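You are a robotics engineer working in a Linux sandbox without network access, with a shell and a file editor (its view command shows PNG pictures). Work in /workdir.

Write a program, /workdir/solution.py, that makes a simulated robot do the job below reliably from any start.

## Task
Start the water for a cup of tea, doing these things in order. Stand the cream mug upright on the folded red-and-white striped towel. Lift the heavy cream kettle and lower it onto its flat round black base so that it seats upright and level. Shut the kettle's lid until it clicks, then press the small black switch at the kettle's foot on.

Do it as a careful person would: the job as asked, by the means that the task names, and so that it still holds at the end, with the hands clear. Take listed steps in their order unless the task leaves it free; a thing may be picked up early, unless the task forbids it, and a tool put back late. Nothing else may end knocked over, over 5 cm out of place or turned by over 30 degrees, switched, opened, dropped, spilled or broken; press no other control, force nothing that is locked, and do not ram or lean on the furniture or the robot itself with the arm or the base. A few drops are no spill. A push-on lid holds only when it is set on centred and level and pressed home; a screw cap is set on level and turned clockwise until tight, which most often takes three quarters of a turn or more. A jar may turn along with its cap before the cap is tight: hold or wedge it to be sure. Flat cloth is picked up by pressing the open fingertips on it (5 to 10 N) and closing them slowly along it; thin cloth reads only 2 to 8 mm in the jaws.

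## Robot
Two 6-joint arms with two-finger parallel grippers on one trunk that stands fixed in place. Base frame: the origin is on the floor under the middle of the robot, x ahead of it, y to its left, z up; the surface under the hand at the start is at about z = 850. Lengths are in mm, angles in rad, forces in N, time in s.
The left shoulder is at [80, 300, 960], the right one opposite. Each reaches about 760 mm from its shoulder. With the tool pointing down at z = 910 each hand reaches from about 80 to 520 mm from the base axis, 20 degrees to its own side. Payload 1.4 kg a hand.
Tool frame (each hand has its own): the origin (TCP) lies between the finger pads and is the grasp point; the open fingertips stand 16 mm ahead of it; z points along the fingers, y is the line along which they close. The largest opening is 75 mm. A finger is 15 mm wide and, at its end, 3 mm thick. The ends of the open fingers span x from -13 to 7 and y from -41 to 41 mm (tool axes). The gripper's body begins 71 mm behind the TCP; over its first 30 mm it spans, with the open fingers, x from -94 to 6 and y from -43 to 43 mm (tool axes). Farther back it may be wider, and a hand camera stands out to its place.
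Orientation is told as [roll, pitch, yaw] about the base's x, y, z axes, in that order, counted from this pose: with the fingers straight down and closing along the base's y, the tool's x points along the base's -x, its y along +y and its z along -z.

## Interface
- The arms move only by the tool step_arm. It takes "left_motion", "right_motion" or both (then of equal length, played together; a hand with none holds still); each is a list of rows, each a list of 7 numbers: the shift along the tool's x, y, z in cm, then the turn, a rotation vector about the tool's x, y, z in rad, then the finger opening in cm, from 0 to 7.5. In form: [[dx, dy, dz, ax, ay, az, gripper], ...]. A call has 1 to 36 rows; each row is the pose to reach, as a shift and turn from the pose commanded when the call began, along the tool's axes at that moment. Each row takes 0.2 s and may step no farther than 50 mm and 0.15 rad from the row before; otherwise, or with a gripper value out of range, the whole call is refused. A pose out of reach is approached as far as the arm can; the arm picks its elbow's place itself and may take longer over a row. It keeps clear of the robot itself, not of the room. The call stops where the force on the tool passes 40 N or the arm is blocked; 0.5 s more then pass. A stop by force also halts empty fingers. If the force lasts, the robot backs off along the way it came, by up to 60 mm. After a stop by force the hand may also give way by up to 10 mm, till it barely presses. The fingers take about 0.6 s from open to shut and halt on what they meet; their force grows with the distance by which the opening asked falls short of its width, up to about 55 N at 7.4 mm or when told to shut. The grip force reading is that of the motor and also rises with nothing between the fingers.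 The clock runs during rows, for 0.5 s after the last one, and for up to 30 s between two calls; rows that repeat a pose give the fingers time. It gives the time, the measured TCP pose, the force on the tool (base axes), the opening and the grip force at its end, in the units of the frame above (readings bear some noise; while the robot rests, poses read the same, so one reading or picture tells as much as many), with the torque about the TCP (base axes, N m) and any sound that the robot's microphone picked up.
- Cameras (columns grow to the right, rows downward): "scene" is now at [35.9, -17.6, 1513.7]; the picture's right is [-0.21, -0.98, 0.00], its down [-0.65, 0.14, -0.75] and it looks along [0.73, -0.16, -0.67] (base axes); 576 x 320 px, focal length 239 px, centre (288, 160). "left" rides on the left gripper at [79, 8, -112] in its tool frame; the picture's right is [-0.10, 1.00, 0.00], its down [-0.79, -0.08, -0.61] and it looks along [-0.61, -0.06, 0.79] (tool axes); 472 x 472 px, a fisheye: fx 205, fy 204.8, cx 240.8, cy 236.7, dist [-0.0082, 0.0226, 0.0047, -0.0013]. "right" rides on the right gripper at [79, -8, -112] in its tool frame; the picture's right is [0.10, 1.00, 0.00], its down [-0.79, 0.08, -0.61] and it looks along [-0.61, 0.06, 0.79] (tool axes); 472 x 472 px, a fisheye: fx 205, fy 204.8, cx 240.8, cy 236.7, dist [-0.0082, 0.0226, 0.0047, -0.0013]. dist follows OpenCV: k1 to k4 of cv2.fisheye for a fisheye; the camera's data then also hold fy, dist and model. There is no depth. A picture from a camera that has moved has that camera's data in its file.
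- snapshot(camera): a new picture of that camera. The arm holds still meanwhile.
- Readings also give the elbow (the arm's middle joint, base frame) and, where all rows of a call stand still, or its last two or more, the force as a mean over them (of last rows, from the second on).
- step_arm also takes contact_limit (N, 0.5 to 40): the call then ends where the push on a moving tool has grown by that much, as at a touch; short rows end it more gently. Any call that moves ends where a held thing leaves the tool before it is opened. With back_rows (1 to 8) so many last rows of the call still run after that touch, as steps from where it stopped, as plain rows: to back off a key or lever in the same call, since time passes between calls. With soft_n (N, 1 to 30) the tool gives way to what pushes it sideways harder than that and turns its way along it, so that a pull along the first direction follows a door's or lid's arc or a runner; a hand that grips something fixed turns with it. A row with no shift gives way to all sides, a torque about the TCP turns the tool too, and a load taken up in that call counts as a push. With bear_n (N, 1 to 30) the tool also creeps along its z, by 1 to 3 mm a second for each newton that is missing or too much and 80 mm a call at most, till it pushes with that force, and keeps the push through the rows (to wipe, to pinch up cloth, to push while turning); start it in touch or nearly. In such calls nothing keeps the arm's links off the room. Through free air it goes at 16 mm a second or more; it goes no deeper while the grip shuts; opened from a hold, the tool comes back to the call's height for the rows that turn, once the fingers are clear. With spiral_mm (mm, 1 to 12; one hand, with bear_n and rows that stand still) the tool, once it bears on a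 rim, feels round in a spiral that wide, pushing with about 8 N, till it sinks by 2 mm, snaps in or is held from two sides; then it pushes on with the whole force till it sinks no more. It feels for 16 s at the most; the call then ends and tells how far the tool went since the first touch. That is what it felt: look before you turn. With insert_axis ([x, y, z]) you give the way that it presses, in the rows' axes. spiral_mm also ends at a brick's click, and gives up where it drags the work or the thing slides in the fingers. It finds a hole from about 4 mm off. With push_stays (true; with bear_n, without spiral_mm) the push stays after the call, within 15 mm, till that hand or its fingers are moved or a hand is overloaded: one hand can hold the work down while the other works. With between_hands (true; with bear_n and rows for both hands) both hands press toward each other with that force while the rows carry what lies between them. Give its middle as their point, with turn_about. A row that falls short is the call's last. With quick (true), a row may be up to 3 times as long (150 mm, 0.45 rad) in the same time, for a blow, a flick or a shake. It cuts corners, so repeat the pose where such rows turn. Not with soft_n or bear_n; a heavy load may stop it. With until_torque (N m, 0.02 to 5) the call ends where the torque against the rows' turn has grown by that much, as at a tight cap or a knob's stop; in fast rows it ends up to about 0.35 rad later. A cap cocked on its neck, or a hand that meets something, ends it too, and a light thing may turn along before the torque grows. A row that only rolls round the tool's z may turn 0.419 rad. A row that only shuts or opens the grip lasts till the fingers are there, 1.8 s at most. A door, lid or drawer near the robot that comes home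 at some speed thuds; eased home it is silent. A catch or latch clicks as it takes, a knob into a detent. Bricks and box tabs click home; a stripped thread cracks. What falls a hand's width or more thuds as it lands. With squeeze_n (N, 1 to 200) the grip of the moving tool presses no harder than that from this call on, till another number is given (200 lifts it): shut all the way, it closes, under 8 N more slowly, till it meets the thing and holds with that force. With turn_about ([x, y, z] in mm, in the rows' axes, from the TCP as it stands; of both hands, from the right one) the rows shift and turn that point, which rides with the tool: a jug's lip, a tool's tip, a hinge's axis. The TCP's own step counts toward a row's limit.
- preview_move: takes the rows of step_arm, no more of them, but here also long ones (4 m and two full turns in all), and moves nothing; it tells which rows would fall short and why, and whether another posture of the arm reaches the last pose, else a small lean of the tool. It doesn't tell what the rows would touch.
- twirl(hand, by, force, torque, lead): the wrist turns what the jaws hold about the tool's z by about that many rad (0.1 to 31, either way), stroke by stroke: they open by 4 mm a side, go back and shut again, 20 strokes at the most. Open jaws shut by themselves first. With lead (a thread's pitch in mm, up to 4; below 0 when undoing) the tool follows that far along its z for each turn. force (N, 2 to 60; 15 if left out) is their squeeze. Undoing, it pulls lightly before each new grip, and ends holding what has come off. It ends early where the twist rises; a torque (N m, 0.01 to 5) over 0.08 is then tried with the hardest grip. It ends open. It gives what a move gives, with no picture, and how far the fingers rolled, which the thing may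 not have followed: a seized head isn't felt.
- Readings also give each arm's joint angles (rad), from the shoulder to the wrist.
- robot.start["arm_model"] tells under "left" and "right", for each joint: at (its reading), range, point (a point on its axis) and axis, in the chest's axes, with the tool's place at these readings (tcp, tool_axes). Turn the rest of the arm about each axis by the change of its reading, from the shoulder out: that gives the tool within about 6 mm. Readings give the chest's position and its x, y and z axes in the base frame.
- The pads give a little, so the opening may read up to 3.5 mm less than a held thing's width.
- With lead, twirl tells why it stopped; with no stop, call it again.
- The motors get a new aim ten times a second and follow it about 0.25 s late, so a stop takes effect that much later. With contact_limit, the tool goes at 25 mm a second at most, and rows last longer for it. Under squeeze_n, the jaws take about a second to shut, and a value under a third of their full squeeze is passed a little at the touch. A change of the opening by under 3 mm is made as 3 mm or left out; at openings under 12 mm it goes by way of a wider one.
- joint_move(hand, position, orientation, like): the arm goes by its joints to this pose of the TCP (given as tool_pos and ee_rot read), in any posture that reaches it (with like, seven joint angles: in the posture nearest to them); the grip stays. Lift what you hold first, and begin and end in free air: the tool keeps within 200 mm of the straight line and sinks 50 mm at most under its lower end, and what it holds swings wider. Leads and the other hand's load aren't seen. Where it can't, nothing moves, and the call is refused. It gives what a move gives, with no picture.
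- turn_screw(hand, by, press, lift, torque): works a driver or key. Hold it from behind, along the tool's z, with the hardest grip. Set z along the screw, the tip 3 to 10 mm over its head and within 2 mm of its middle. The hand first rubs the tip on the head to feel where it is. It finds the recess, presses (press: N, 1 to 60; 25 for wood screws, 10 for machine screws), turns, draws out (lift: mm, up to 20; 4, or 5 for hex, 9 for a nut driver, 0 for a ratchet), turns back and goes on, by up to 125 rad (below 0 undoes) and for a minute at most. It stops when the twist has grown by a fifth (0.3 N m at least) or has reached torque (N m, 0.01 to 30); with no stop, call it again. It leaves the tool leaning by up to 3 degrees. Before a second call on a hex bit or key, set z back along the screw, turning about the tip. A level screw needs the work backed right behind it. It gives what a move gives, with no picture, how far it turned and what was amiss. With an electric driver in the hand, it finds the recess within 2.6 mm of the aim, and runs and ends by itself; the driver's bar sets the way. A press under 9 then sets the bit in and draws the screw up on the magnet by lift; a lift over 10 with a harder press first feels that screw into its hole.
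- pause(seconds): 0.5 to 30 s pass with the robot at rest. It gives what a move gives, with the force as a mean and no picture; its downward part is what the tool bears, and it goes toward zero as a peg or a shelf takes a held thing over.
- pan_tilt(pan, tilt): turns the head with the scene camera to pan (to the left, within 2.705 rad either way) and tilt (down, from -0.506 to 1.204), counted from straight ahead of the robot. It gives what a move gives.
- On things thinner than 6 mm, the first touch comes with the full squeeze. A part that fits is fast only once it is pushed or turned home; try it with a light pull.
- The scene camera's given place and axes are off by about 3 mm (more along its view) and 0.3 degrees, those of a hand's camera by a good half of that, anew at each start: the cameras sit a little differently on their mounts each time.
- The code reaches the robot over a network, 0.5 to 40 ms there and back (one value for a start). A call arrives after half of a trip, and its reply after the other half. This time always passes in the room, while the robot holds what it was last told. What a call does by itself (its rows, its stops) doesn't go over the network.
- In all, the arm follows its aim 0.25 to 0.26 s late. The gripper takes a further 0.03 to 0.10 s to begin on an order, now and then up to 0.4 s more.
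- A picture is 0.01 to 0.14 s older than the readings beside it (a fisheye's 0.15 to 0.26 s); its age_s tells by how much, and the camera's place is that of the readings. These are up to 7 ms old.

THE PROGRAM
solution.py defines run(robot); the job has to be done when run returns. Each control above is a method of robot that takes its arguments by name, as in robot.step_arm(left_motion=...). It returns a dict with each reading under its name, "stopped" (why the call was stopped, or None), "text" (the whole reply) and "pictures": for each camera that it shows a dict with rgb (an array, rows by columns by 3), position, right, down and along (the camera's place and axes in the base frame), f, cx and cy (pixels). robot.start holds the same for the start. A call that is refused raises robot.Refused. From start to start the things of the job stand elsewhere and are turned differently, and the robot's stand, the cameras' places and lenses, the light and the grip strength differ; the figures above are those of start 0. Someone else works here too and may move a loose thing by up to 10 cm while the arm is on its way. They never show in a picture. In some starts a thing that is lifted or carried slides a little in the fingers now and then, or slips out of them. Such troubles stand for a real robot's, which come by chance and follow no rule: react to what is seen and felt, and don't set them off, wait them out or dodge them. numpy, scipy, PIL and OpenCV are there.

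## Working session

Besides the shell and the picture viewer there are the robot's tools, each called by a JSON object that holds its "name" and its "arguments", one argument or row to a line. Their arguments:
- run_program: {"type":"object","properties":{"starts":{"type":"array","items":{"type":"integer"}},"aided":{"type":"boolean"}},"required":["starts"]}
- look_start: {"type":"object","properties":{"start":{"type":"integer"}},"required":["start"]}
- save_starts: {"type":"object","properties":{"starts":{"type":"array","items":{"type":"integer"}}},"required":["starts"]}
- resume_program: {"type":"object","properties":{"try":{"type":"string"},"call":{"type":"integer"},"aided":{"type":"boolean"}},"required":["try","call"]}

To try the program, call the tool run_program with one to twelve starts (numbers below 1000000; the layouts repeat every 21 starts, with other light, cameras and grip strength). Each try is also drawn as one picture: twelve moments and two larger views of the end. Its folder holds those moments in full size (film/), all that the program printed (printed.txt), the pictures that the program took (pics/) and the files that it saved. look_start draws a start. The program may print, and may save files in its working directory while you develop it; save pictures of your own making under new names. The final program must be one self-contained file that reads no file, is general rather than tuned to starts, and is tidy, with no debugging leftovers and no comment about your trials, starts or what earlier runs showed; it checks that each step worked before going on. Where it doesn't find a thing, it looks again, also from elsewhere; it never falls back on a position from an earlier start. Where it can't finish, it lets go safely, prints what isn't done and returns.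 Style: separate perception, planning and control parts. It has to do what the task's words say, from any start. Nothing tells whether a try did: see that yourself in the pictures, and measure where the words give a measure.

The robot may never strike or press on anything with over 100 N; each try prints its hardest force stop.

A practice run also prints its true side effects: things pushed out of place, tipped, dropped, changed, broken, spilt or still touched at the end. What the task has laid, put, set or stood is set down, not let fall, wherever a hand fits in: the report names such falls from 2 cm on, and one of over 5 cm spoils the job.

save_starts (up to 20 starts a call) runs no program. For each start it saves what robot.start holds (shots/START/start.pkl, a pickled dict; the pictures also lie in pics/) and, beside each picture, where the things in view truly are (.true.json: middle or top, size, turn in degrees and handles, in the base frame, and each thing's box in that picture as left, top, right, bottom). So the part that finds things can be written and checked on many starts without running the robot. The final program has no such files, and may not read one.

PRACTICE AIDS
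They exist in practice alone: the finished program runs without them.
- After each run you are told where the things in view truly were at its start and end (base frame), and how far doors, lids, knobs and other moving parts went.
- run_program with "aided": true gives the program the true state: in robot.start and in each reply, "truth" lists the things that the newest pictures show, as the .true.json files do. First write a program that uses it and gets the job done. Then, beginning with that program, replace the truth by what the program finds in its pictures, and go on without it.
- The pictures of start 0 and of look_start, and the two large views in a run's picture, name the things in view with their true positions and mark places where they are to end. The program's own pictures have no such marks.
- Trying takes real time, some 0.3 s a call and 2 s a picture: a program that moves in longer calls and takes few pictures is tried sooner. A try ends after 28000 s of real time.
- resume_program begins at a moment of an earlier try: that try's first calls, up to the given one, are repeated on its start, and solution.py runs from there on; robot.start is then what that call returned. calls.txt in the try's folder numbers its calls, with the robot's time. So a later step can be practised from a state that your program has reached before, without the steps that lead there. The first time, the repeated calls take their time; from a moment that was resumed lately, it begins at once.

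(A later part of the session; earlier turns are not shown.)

View /workdir/runs/049_start101/film.png

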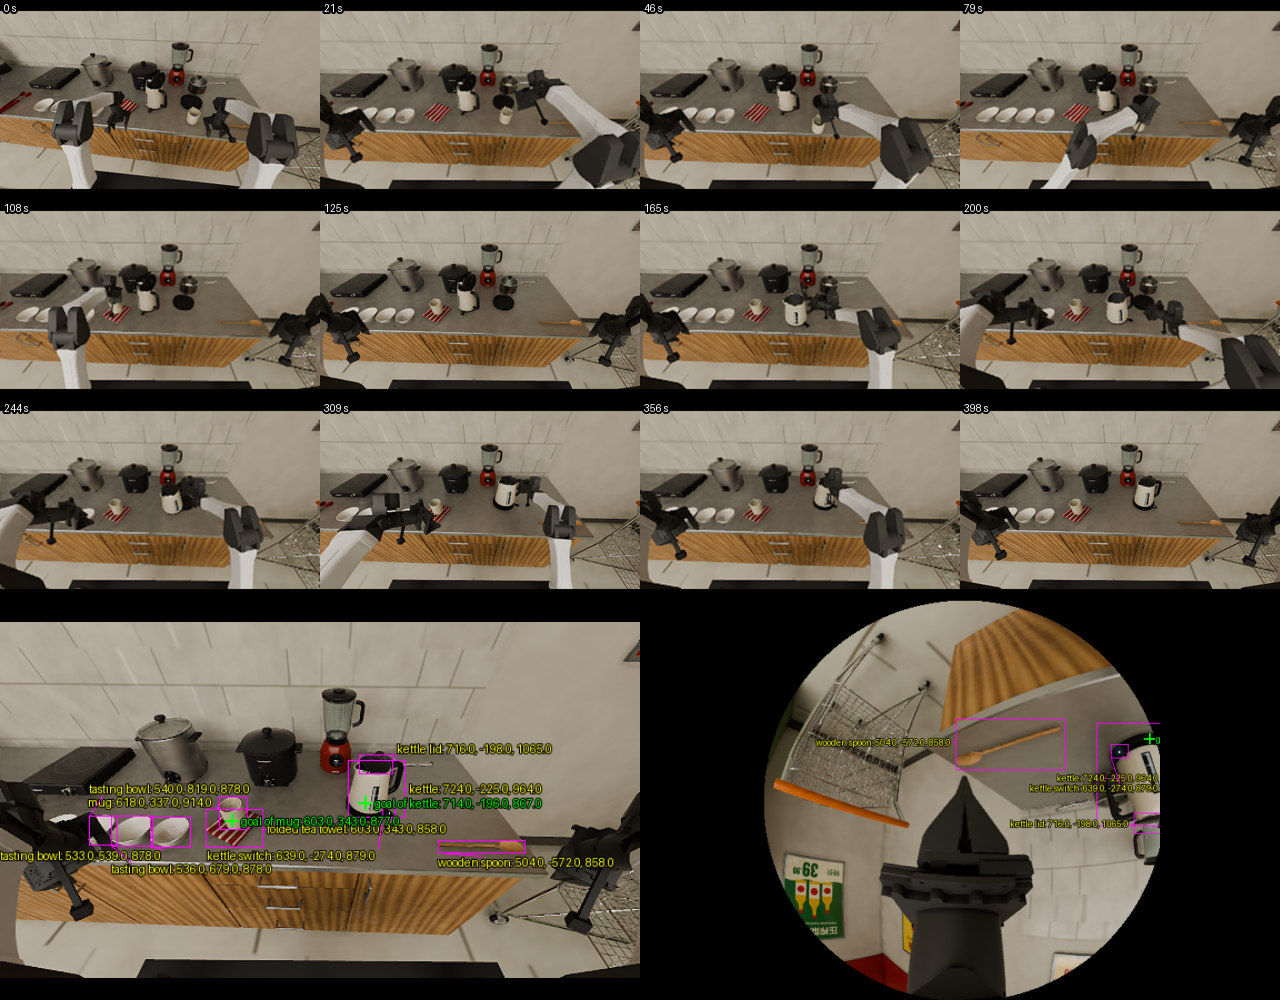

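{"name": "run_program", "arguments": {
  "starts": [112,113,114,115,116,117,118,119,120]
}}

```text
start 112: the program ran to its end; ended at 316 s after 198 calls; force stops 0; side effects: none; picture: runs/050_start112/film.png
truly, at the start (base frame, mm): mug middle [425.0, -243.0, 897.0], turned 144.0 degrees; folded tea towel middle [594.0, 156.0, 858.0], turned 155.0 degrees; kettle middle [707.0, -105.0, 948.0], turned -101.0 degrees; kettle base top [654.0, -416.0, 867.0], turned -2.0 degrees; kettle lid middle [703.0, -127.0, 1106.0], turned to 81.9 degrees (shut 0.0, open 82.0); kettle switch middle [607.0, -110.0, 872.0], turned to -0.0 degrees (shut 0.0, open 14.0); tasting bowl middle [503.0, 355.0, 878.0], turned -3.0 degrees; kettle base middle [654.0, -416.0, 861.0], turned -92.0 degrees; tasting bowl middle [510.0, 495.0, 878.0], turned -3.0 degrees; tasting counter fifth bay top drawer middle [559.0, 152.0, 706.0], slid to -0.0 (shut 0.0, open 336.0); wooden spoon middle [455.0, -573.0, 858.0], turned -93.0 degrees; tasting bowl middle [517.0, 634.0, 878.0], turned -3.0 degrees; blender speed dial middle [879.0, -265.0, 935.0], turned to 0.0 degrees (shut 0.0, open 120.0); rice cooker heat dial middle [780.0, 231.0, 902.0], turned to 210.0 degrees (shut 210.0, open 0.0); saucepan lid middle [861.0, -461.0, 965.0], turned -93.0 degrees; saucepan middle [857.0, -544.0, 899.0], turned -93.0 degrees
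truly, at the end (base frame, mm): mug middle [560.0, 158.0, 914.0], turned 178.0 degrees; folded tea towel middle [594.0, 156.0, 858.0], turned 155.0 degrees; kettle middle [647.0, -448.0, 964.0], turned -105.0 degrees; kettle lid middle [655.0, -421.0, 1065.0], turned to -0.0 degrees (shut 0.0, open 82.0); kettle switch middle [549.0, -447.0, 879.0], turned to 14.0 degrees (shut 0.0, open 14.0); wooden spoon middle [455.0, -573.0, 858.0], turned -93.0 degrees; tasting bowl middle [510.0, 495.0, 878.0], turned -3.0 degrees; tasting bowl middle [517.0, 634.0, 878.0], turned -3.0 degrees; tasting bowl middle [503.0, 355.0, 878.0], turned -3.0 degrees; tasting bowl middle [525.0, 774.0, 878.0], turned -3.0 degrees; kettle base middle [654.0, -416.0, 861.0], turned -92.0 degrees
truly, parts that move: kettle lid turns from 0 (shut) to 82 (open) degrees: 81.9 at the start, -0 to 82 on the way, -0 at the end; kettle switch turns from 0 (shut) to 14 (open) degrees: -0 at the start, -0 to 14 on the way, 14 at the end; tasting counter fifth bay top drawer slides from 0 (shut) to 336 (open) mm: -0 at the start, -0 to -0 on the way, -0 at the end; blender speed dial turns from 0 (shut) to 120 (open) degrees: 0 at the start, 0 to 0 on the way, 0 at the end; rice cooker heat dial turns from 210 (shut) to 0 (open) degrees: 210 at the start, 210 to 210 on the way, 210 at the end; tasting counter fifth bay middle drawer slides from 0 (shut) to 336 (open) mm: 0 at the start, 0 to 0 on the way, 0 at the end
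Done: the mug stands on the towel; the kettle sits on its base; the lid is shut; the switch is on.

start 113: the program ran to its end; ended at 276 s after 167 calls; force stops 0; side effects: none; picture: runs/050_start113/film.png
truly, at the start (base frame, mm): mug middle [445.0, -119.0, 897.0], turned 88.0 degrees; folded tea towel middle [496.0, 279.0, 858.0], turned 155.0 degrees; kettle middle [696.0, -19.0, 948.0], turned -75.0 degrees; kettle base top [621.0, -294.0, 867.0], turned -93.0 degrees; kettle lid middle [702.0, -39.0, 1106.0], turned to 81.9 degrees (shut 0.0, open 82.0); kettle switch middle [609.0, -67.0, 872.0], turned to -0.0 degrees (shut 0.0, open 14.0); wooden spoon middle [487.0, -390.0, 858.0], turned -89.0 degrees; kettle base middle [621.0, -294.0, 861.0], turned 177.0 degrees; tasting counter fifth bay top drawer middle [534.0, 341.0, 706.0], slid to -0.0 (shut 0.0, open 336.0); tasting bowl middle [463.0, 529.0, 878.0], turned 1.0 degrees; tasting bowl middle [459.0, 669.0, 878.0], turned 1.0 degrees; rice cooker heat dial middle [748.0, 437.0, 902.0], turned to 210.0 degrees (shut 210.0, open 0.0); tasting counter fifth bay middle drawer middle [527.0, 341.0, 501.0], slid to 0.0 (shut 0.0, open 336.0); tasting counter sixth door middle [414.0, -256.0, 461.0], turned to 0.0 degrees (shut 0.0, open 92.0)
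truly, at the end (base frame, mm): mug middle [484.0, 284.0, 914.0], turned 132.0 degrees; folded tea towel middle [496.0, 279.0, 858.0], turned 155.0 degrees; kettle middle [613.0, -324.0, 964.0], turned -105.0 degrees; kettle lid middle [621.0, -297.0, 1065.0], turned to -0.0 degrees (shut 0.0, open 82.0); kettle switch middle [515.0, -323.0, 879.0], turned to 14.0 degrees (shut 0.0, open 14.0); tasting bowl middle [463.0, 529.0, 878.0], turned 1.0 degrees; tasting bowl middle [459.0, 669.0, 878.0], turned 1.0 degrees; wooden spoon middle [487.0, -390.0, 858.0], turned -89.0 degrees; tasting bowl middle [456.0, 809.0, 878.0], turned 1.0 degrees
truly, parts that move: kettle lid turns from 0 (shut) to 82 (open) degrees: 81.9 at the start, -0 to 82 on the way, -0 at the end; kettle switch turns from 0 (shut) to 14 (open) degrees: -0 at the start, -0 to 14 on the way, 14 at the end; tasting counter fifth bay top drawer slides from 0 (shut) to 336 (open) mm: -0 at the start, -0 to -0 on the way, -0 at the end; rice cooker heat dial turns from 210 (shut) to 0 (open) degrees: 210 at the start, 210 to 210 on the way, 210 at the end; tasting counter fifth bay middle drawer slides from 0 (shut) to 336 (open) mm: 0 at the start, 0 to 0 on the way, 0 at the end; tasting counter sixth door turns from 0 (shut) to 92 (open) degrees: 0 at the start, 0 to 0 on the way, 0 at the end; blender speed dial turns from 0 (shut) to 120 (open) degrees: 0 at the start, 0 to 0 on the way, 0 at the end
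Done: the mug stands on the towel; the kettle sits on its base; the lid is shut; the switch is on.

start 114: the program ran to its end; ended at 335 s after 193 calls; force stops 0; side effects: none; picture: runs/050_start114/film.png
truly, at the start (base frame, mm): mug middle [492.0, -174.0, 897.0], turned 164.0 degrees; folded tea towel middle [512.0, 369.0, 858.0], turned 133.0 degrees; kettle middle [649.0, 88.0, 948.0], turned -94.0 degrees; kettle base top [674.0, -132.0, 867.0], turned 0.0 degrees; kettle lid middle [648.0, 66.0, 1106.0], turned to 81.9 degrees (shut 0.0, open 82.0); kettle switch middle [551.0, 71.0, 872.0], turned to -0.0 degrees (shut 0.0, open 14.0); tasting counter fifth bay top drawer middle [540.0, 181.0, 706.0], slid to -0.0 (shut 0.0, open 336.0); wooden spoon middle [474.0, -548.0, 858.0], turned -90.0 degrees; tasting bowl middle [474.0, 598.0, 878.0], turned 0.0 degrees; kettle base middle [674.0, -132.0, 861.0], turned -90.0 degrees; rice cooker heat dial middle [757.0, 272.0, 902.0], turned to 210.0 degrees (shut 210.0, open 0.0); tasting counter fifth bay middle drawer middle [533.0, 181.0, 501.0], slid to 0.0 (shut 0.0, open 336.0); tasting counter sixth door middle [405.0, -412.0, 461.0], turned to 0.0 degrees (shut 0.0, open 92.0); tasting bowl middle [474.0, 738.0, 878.0], turned 0.0 degrees
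truly, at the end (base frame, mm): mug middle [488.0, 369.0, 914.0], turned -153.0 degrees; folded tea towel middle [512.0, 369.0, 858.0], turned 133.0 degrees; kettle middle [675.0, -165.0, 964.0], turned -90.0 degrees; kettle lid middle [675.0, -137.0, 1065.0], turned to -0.0 degrees (shut 0.0, open 82.0); kettle switch middle [579.0, -189.0, 879.0], turned to 14.0 degrees (shut 0.0, open 14.0); tasting bowl middle [474.0, 598.0, 878.0], turned 0.0 degrees; wooden spoon middle [474.0, -548.0, 858.0], turned -90.0 degrees; tasting bowl middle [474.0, 738.0, 878.0], turned 0.0 degrees
truly, parts that move: kettle lid turns from 0 (shut) to 82 (open) degrees: 81.9 at the start, -0 to 82 on the way, -0 at the end; kettle switch turns from 0 (shut) to 14 (open) degrees: -0 at the start, -0 to 14 on the way, 14 at the end; tasting counter fifth bay top drawer slides from 0 (shut) to 336 (open) mm: -0 at the start, -0 to -0 on the way, -0 at the end; rice cooker heat dial turns from 210 (shut) to 0 (open) degrees: 210 at the start, 210 to 210 on the way, 210 at the end; tasting counter fifth bay middle drawer slides from 0 (shut) to 336 (open) mm: 0 at the start, 0 to 0 on the way, 0 at the end; tasting counter sixth door turns from 0 (shut) to 92 (open) degrees: 0 at the start, 0 to 0 on the way, 0 at the end; blender speed dial turns from 0 (shut) to 120 (open) degrees: 0 at the start, 0 to 0 on the way, 0 at the end; food steamer heat dial turns from 210 (shut) to 0 (open) degrees: 210 at the start, 210 to 210 on the way, 210 at the end
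Trouble before the mug stands on the towel: the mug has slid in the fingers.
Trouble before the mug stands on the towel: the right hand's camera doesn't show the mug where it was.
Done: the mug stands on the towel; the kettle sits on its base; the lid is shut; the switch is on.

start 115: the program ran to its end; ended at 317 s after 191 calls; force stops 0; side effects: none; picture: runs/050_start115/film.png
truly, at the start (base frame, mm): mug middle [577.0, -208.0, 897.0], turned -82.0 degrees; folded tea towel middle [569.0, 328.0, 858.0], turned 73.0 degrees; kettle middle [714.0, 43.0, 948.0], turned -161.0 degrees; kettle base top [785.0, -155.0, 867.0], turned 6.0 degrees; kettle lid middle [694.0, 35.0, 1106.0], turned to 81.9 degrees (shut 0.0, open 82.0); kettle switch middle [660.0, 126.0, 872.0], turned to -0.0 degrees (shut 0.0, open 14.0); tasting bowl middle [515.0, 552.0, 878.0], turned 6.0 degrees; tasting counter fifth bay top drawer middle [617.0, 189.0, 706.0], slid to -0.0 (shut 0.0, open 336.0); wooden spoon middle [623.0, -543.0, 858.0], turned -84.0 degrees; tasting bowl middle [501.0, 691.0, 878.0], turned 6.0 degrees; kettle base middle [785.0, -155.0, 861.0], turned -84.0 degrees; rice cooker heat dial middle [824.0, 301.0, 902.0], turned to 210.0 degrees (shut 210.0, open 0.0)
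truly, at the end (base frame, mm): mug middle [577.0, 303.0, 914.0], turned -53.0 degrees; folded tea towel middle [569.0, 328.0, 858.0], turned 73.0 degrees; kettle middle [778.0, -190.0, 964.0], turned -105.0 degrees; kettle base top [785.0, -155.0, 867.0], turned 6.0 degrees; kettle lid middle [785.0, -163.0, 1065.0], turned to -0.0 degrees (shut 0.0, open 82.0); kettle switch middle [679.0, -188.0, 879.0], turned to 14.0 degrees (shut 0.0, open 14.0); tasting bowl middle [515.0, 552.0, 878.0], turned 6.0 degrees; tasting bowl middle [501.0, 691.0, 878.0], turned 6.0 degrees; wooden spoon middle [623.0, -543.0, 858.0], turned -84.0 degrees; tasting bowl middle [487.0, 830.0, 878.0], turned 6.0 degrees
truly, parts that move: kettle lid turns from 0 (shut) to 82 (open) degrees: 81.9 at the start, -0 to 82 on the way, -0 at the end; kettle switch turns from 0 (shut) to 14 (open) degrees: -0 at the start, -0 to 14 on the way, 14 at the end; tasting counter fifth bay top drawer slides from 0 (shut) to 336 (open) mm: -0 at the start, -0 to -0 on the way, -0 at the end; rice cooker heat dial turns from 210 (shut) to 0 (open) degrees: 210 at the start, 210 to 210 on the way, 210 at the end; blender speed dial turns from 0 (shut) to 120 (open) degrees: 0 at the start, 0 to 0 on the way, 0 at the end
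Done: the mug stands on the towel; the kettle sits on its base; the lid is shut; the switch is on.

start 116: the program ran to its end; ended at 266 s after 151 calls; force stops 0; side effects: none; picture: runs/050_start116/film.png
truly, at the start (base frame, mm): mug middle [463.0, 132.0, 897.0], turned 98.0 degrees; folded tea towel middle [539.0, 422.0, 858.0], turned 89.0 degrees; kettle middle [663.0, 127.0, 948.0], turned -88.0 degrees; kettle base top [696.0, -132.0, 867.0], turned 89.0 degrees; kettle lid middle [664.0, 105.0, 1106.0], turned to 81.9 degrees (shut 0.0, open 82.0); kettle switch middle [567.0, 99.0, 872.0], turned to -0.0 degrees (shut 0.0, open 14.0); wooden spoon middle [526.0, -492.0, 858.0], turned -88.0 degrees; tasting counter fifth bay top drawer middle [565.0, 239.0, 706.0], slid to -0.0 (shut 0.0, open 336.0); kettle base middle [696.0, -132.0, 861.0], turned -1.0 degrees; tasting bowl middle [483.0, 652.0, 878.0], turned 2.0 degrees; rice cooker heat dial middle [778.0, 338.0, 902.0], turned to 210.0 degrees (shut 210.0, open 0.0); tasting counter fifth bay middle drawer middle [558.0, 239.0, 501.0], slid to 0.0 (shut 0.0, open 336.0); tasting counter sixth door middle [452.0, -359.0, 461.0], turned to 0.0 degrees (shut 0.0, open 92.0)
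truly, at the end (base frame, mm): mug middle [514.0, 431.0, 914.0], turned 133.0 degrees; folded tea towel middle [539.0, 422.0, 858.0], turned 89.0 degrees; kettle middle [698.0, -165.0, 964.0], turned -90.0 degrees; kettle base top [696.0, -132.0, 867.0], turned 89.0 degrees; kettle lid middle [699.0, -137.0, 1065.0], turned to -0.0 degrees (shut 0.0, open 82.0); kettle switch middle [602.0, -188.0, 879.0], turned to 14.0 degrees (shut 0.0, open 14.0); tasting bowl middle [483.0, 652.0, 878.0], turned 2.0 degrees; wooden spoon middle [526.0, -492.0, 858.0], turned -88.0 degrees; tasting bowl middle [478.0, 792.0, 878.0], turned 2.0 degrees
truly, parts that move: kettle lid turns from 0 (shut) to 82 (open) degrees: 81.9 at the start, -0 to 82 on the way, -0 at the end; kettle switch turns from 0 (shut) to 14 (open) degrees: -0 at the start, -0 to 14 on the way, 14 at the end; tasting counter fifth bay top drawer slides from 0 (shut) to 336 (open) mm: -0 at the start, -0 to -0 on the way, -0 at the end; rice cooker heat dial turns from 210 (shut) to 0 (open) degrees: 210 at the start, 210 to 210 on the way, 210 at the end; tasting counter fifth bay middle drawer slides from 0 (shut) to 336 (open) mm: 0 at the start, 0 to 0 on the way, 0 at the end; tasting counter sixth door turns from 0 (shut) to 92 (open) degrees: 0 at the start, 0 to 0 on the way, 0 at the end; blender speed dial turns from 0 (shut) to 120 (open) degrees: 0 at the start, 0 to 0 on the way, 0 at the end
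Done: the mug stands on the towel; the kettle sits on its base; the lid is shut; the switch is on.

start 117: the program ran to its end; ended at 312 s after 194 calls; force stops 0; side effects: none; picture: runs/050_start117/film.png
truly, at the start (base frame, mm): mug middle [496.0, -180.0, 897.0], turned 108.0 degrees; folded tea towel middle [601.0, 135.0, 858.0], turned -125.0 degrees; kettle middle [678.0, -114.0, 948.0], turned -106.0 degrees; kettle lid middle [673.0, -135.0, 1106.0], turned to 81.9 degrees (shut 0.0, open 82.0); kettle switch middle [579.0, -111.0, 872.0], turned to -0.0 degrees (shut 0.0, open 14.0); tasting bowl middle [469.0, 410.0, 878.0], turned 0.0 degrees; wooden spoon middle [469.0, -520.0, 858.0], turned -90.0 degrees; tasting counter fifth bay top drawer middle [535.0, 209.0, 706.0], slid to -0.0 (shut 0.0, open 336.0); tasting bowl middle [469.0, 550.0, 878.0], turned 0.0 degrees; kettle base middle [649.0, -434.0, 861.0], turned -76.0 degrees; rice cooker heat dial middle [752.0, 300.0, 902.0], turned to 210.0 degrees (shut 210.0, open 0.0); tasting bowl middle [469.0, 690.0, 878.0], turned 0.0 degrees; tasting counter fifth bay middle drawer middle [528.0, 209.0, 501.0], slid to 0.0 (shut 0.0, open 336.0); tasting counter sixth door middle [400.0, -384.0, 461.0], turned to 0.0 degrees (shut 0.0, open 92.0)
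truly, at the end (base frame, mm): mug middle [576.0, 146.0, 914.0], turned 143.0 degrees; folded tea towel middle [601.0, 135.0, 858.0], turned -125.0 degrees; kettle middle [640.0, -464.0, 964.0], turned -103.0 degrees; kettle lid middle [647.0, -436.0, 1065.0], turned to -0.0 degrees (shut 0.0, open 82.0); kettle switch middle [542.0, -464.0, 879.0], turned to 14.0 degrees (shut 0.0, open 14.0); tasting bowl middle [469.0, 550.0, 878.0], turned 0.0 degrees; wooden spoon middle [469.0, -520.0, 858.0], turned -90.0 degrees; tasting bowl middle [469.0, 410.0, 878.0], turned 0.0 degrees; tasting bowl middle [469.0, 690.0, 878.0], turned 0.0 degrees; tasting bowl middle [469.0, 830.0, 878.0], turned 0.0 degrees; kettle base middle [649.0, -434.0, 861.0], turned -76.0 degrees
truly, parts that move: kettle lid turns from 0 (shut) to 82 (open) degrees: 81.9 at the start, -0 to 82 on the way, -0 at the end; kettle switch turns from 0 (shut) to 14 (open) degrees: -0 at the start, -0 to 14 on the way, 14 at the end; tasting counter fifth bay top drawer slides from 0 (shut) to 336 (open) mm: -0 at the start, -0 to -0 on the way, -0 at the end; rice cooker heat dial turns from 210 (shut) to 0 (open) degrees: 210 at the start, 210 to 210 on the way, 210 at the end; tasting counter fifth bay middle drawer slides from 0 (shut) to 336 (open) mm: 0 at the start, 0 to 0 on the way, 0 at the end; tasting counter sixth door turns from 0 (shut) to 92 (open) degrees: 0 at the start, 0 to 0 on the way, 0 at the end; blender speed dial turns from 0 (shut) to 120 (open) degrees: 0 at the start, 0 to 0 on the way, 0 at the end
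Trouble before the mug stands on the towel: the right hand's camera doesn't show the mug where it was.
Done: the mug stands on the towel; the kettle sits on its base; the lid is shut; the switch is on.

start 118: the program ran to its end; ended at 383 s after 233 calls; force stops 0; side effects: none; picture: runs/050_start118/film.png
truly, at the start (base frame, mm): mug middle [465.0, -225.0, 897.0], turned -46.0 degrees; folded tea towel middle [585.0, 334.0, 858.0], turned -133.0 degrees; kettle middle [578.0, 72.0, 948.0], turned 168.0 degrees; kettle base top [695.0, -185.0, 867.0], turned -4.0 degrees; kettle lid middle [556.0, 76.0, 1106.0], turned to 81.9 degrees (shut 0.0, open 82.0); kettle switch middle [574.0, 171.0, 872.0], turned to -0.0 degrees (shut 0.0, open 14.0); tasting counter fifth bay top drawer middle [583.0, 153.0, 706.0], slid to -0.0 (shut 0.0, open 336.0); tasting bowl middle [543.0, 557.0, 878.0], turned -4.0 degrees; wooden spoon middle [470.0, -570.0, 858.0], turned -94.0 degrees; kettle base middle [695.0, -185.0, 861.0], turned -94.0 degrees; rice cooker heat dial middle [805.0, 230.0, 902.0], turned to 210.0 degrees (shut 210.0, open 0.0); tasting bowl middle [552.0, 696.0, 878.0], turned -4.0 degrees; tasting counter fifth bay middle drawer middle [576.0, 154.0, 501.0], slid to 0.0 (shut 0.0, open 336.0)
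truly, at the end (base frame, mm): mug middle [596.0, 330.0, 914.0], turned -3.0 degrees; folded tea towel middle [585.0, 334.0, 858.0], turned -133.0 degrees; kettle middle [694.0, -215.0, 964.0], turned -89.0 degrees; kettle base top [695.0, -185.0, 867.0], turned -4.0 degrees; kettle lid middle [694.0, -187.0, 1065.0], turned to -0.0 degrees (shut 0.0, open 82.0); kettle switch middle [598.0, -240.0, 879.0], turned to 14.0 degrees (shut 0.0, open 14.0); wooden spoon middle [470.0, -570.0, 858.0], turned -94.0 degrees; tasting bowl middle [543.0, 557.0, 878.0], turned -4.0 degrees; tasting bowl middle [552.0, 696.0, 878.0], turned -4.0 degrees
truly, parts that move: kettle lid turns from 0 (shut) to 82 (open) degrees: 81.9 at the start, -0 to 82 on the way, -0 at the end; kettle switch turns from 0 (shut) to 14 (open) degrees: -0 at the start, -0 to 14 on the way, 14 at the end; tasting counter fifth bay top drawer slides from 0 (shut) to 336 (open) mm: -0 at the start, -0 to -0 on the way, -0 at the end; rice cooker heat dial turns from 210 (shut) to 0 (open) degrees: 210 at the start, 210 to 210 on the way, 210 at the end; tasting counter fifth bay middle drawer slides from 0 (shut) to 336 (open) mm: 0 at the start, 0 to 0 on the way, 0 at the end; blender speed dial turns from 0 (shut) to 120 (open) degrees: 0 at the start, 0 to 0 on the way, 0 at the end
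Done: the mug stands on the towel; the kettle sits on its base; the lid is shut; the switch is on.

start 119: the program ran to its end; ended at 331 s after 197 calls; force stops 0; side effects: none; picture: runs/050_start119/film.png
truly, at the start (base frame, mm): mug middle [536.0, -181.0, 897.0], turned 123.0 degrees; folded tea towel middle [729.0, 264.0, 858.0], turned -150.0 degrees; kettle middle [646.0, 6.0, 948.0], turned -177.0 degrees; kettle base top [718.0, -258.0, 867.0], turned 178.0 degrees; kettle lid middle [624.0, 4.0, 1106.0], turned to 81.9 degrees (shut 0.0, open 82.0); kettle switch middle [617.0, 101.0, 872.0], turned to -0.0 degrees (shut 0.0, open 14.0); wooden spoon middle [499.0, -535.0, 858.0], turned -96.0 degrees; tasting bowl middle [619.0, 514.0, 878.0], turned -6.0 degrees; kettle base middle [718.0, -258.0, 861.0], turned 88.0 degrees; tasting counter fifth bay top drawer middle [648.0, 182.0, 706.0], slid to -0.0 (shut 0.0, open 336.0); tasting bowl middle [635.0, 654.0, 878.0], turned -6.0 degrees; tasting counter sixth door middle [446.0, -392.0, 461.0], turned to 0.0 degrees (shut 0.0, open 92.0)
truly, at the end (base frame, mm): mug middle [700.0, 257.0, 914.0], turned 155.0 degrees; folded tea towel middle [729.0, 264.0, 858.0], turned -151.0 degrees; kettle middle [712.0, -291.0, 964.0], turned -104.0 degrees; kettle base top [718.0, -258.0, 867.0], turned 178.0 degrees; kettle lid middle [720.0, -264.0, 1065.0], turned to -0.0 degrees (shut 0.0, open 82.0); kettle switch middle [614.0, -290.0, 879.0], turned to 14.0 degrees (shut 0.0, open 14.0); wooden spoon middle [499.0, -535.0, 858.0], turned -96.0 degrees; tasting bowl middle [619.0, 514.0, 878.0], turned -6.0 degrees; tasting bowl middle [635.0, 654.0, 878.0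], turned -6.0 degrees
truly, parts that move: kettle lid turns from 0 (shut) to 82 (open) degrees: 81.9 at the start, -0 to 81.9 on the way, -0 at the end; kettle switch turns from 0 (shut) to 14 (open) degrees: -0 at the start, -0 to 14 on the way, 14 at the end; tasting counter fifth bay top drawer slides from 0 (shut) to 336 (open) mm: -0 at the start, -0 to -0 on the way, -0 at the end; tasting counter sixth door turns from 0 (shut) to 92 (open) degrees: 0 at the start, 0 to 0 on the way, 0 at the end; blender speed dial turns from 0 (shut) to 120 (open) degrees: 0 at the start, 0 to 0 on the way, 0 at the end; rice cooker heat dial turns from 210 (shut) to 0 (open) degrees: 210 at the start, 210 to 210 on the way, 210 at the end
Trouble before the mug stands on the towel: the right hand's camera doesn't show the mug where it was.
Done: the mug stands on the towel; the kettle sits on its base; the lid is shut; the switch is on.

start 120: the program ran to its end; ended at 259 s after 161 calls; force stops 0; side effects: none; picture: runs/050_start120/film.png
truly, at the start (base frame, mm): mug middle [459.0, -213.0, 897.0], turned -74.0 degrees; folded tea towel middle [513.0, 164.0, 858.0], turned -18.0 degrees; kettle middle [656.0, -176.0, 948.0], turned -93.0 degrees; kettle base top [674.0, -431.0, 867.0], turned 0.0 degrees; kettle lid middle [656.0, -198.0, 1106.0], turned to 81.9 degrees (shut 0.0, open 82.0); kettle switch middle [559.0, -195.0, 872.0], turned to -0.0 degrees (shut 0.0, open 14.0); tasting bowl middle [524.0, 363.0, 878.0], turned -3.0 degrees; tasting bowl middle [531.0, 503.0, 878.0], turned -3.0 degrees; tasting counter fifth bay top drawer middle [581.0, 178.0, 706.0], slid to -0.0 (shut 0.0, open 336.0); wooden spoon middle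 [477.0, -547.0, 858.0], turned -93.0 degrees; tasting bowl middle [539.0, 642.0, 878.0], turned -3.0 degrees; kettle base middle [674.0, -431.0, 861.0], turned -90.0 degrees; rice cooker heat dial middle [802.0, 257.0, 902.0], turned to 210.0 degrees (shut 210.0, open 0.0); tasting counter fifth bay middle drawer middle [574.0, 178.0, 501.0], slid to 0.0 (shut 0.0, open 336.0)
truly, at the end (base frame, mm): mug middle [513.0, 143.0, 914.0], turned -60.0 degrees; folded tea towel middle [513.0, 164.0, 858.0], turned -18.0 degrees; kettle middle [659.0, -459.0, 964.0], turned -120.0 degrees; kettle lid middle [673.0, -435.0, 1065.0], turned to -0.0 degrees (shut 0.0, open 82.0); kettle switch middle [564.0, -431.0, 879.0], turned to 14.0 degrees (shut 0.0, open 14.0); wooden spoon middle [477.0, -547.0, 858.0], turned -93.0 degrees; tasting bowl middle [531.0, 503.0, 878.0], turned -3.0 degrees; tasting bowl middle [524.0, 363.0, 878.0], turned -3.0 degrees; tasting bowl middle [539.0, 642.0, 878.0], turned -3.0 degrees; tasting bowl middle [546.0, 782.0, 878.0], turned -3.0 degrees
truly, parts that move: kettle lid turns from 0 (shut) to 82 (open) degrees: 81.9 at the start, -0 to 81.9 on the way, -0 at the end; kettle switch turns from 0 (shut) to 14 (open) degrees: -0 at the start, -0 to 14 on the way, 14 at the end; tasting counter fifth bay top drawer slides from 0 (shut) to 336 (open) mm: -0 at the start, -0 to -0 on the way, -0 at the end; rice cooker heat dial turns from 210 (shut) to 0 (open) degrees: 210 at the start, 210 to 210 on the way, 210 at the end; tasting counter fifth bay middle drawer slides from 0 (shut) to 336 (open) mm: 0 at the start, 0 to 0 on the way, 0 at the end; blender speed dial turns from 0 (shut) to 120 (open) degrees: 0 at the start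, 0 to 0 on the way, 0 at the end
Trouble before the mug stands on the towel: the left hand's camera doesn't show the mug where it was.
Done: the mug stands on the towel; the kettle sits on its base; the lid is shut; the switch is on.
```

```bash
cd /workdir && cmp solution.py dev/final_v1.py.txt && echo same; grep -nE 'truth|open\(|imwrite|imread|pickle|trial|TODO|debug' solution.py; grep -n 'print(' solution.py; ls runs/049_start100 | head; head -3 runs/049_start100/calls.txt | cut -c1-160; tail -14 runs/049_start100/calls.txt | cut -c1-110; grep -ciE 'click|thud|stopped' runs/049_start100/calls.txt runs/049_start101/calls.txt; cat runs/049_*/printed.txt runs/050_*/printed.txt | sort | uniq -c | cut -c1-140
```

```text
same
1612:                print(f"Trouble before {undone[0]}: {trouble}.")
1616:                    print("Not done:", "; ".join(undone) + ".")
1618:        print("Done:", "; ".join(steps) + ".")
calls.txt
film
film.png
pics
printed.txt
solution.py
1 2.5 s step_arm
2 5.1 s step_arm
3 8.0 s step_arm
121 197.4 s step_arm
122 198.5 s step_arm
123 199.6 s step_arm
124 200.7 s step_arm
125 201.8 s step_arm
126 203.2 s step_arm
127 204.3 s step_arm
128 206.4 s step_arm
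129 208.5 s step_arm
130 209.2 s joint_move
131 210.1 s step_arm
132 210.1 s snapshot
133 213.9 s step_arm
134 213.9 s snapshot
runs/049_start100/calls.txt:0
runs/049_start101/calls.txt:0
     21 Done: the mug stands on the towel; the kettle sits on its base; the lid is shut; the switch is on.
      1 Trouble before the kettle sits on its base: the kettle no longer hangs in the fingers as it was taken.
      2 Trouble before the mug stands on the towel: the left hand's camera doesn't show the mug where it was.
      2 Trouble before the mug stands on the towel: the mug has slid in the fingers.
      3 Trouble before the mug stands on the towel: the right hand's camera doesn't show the mug where it was.
```

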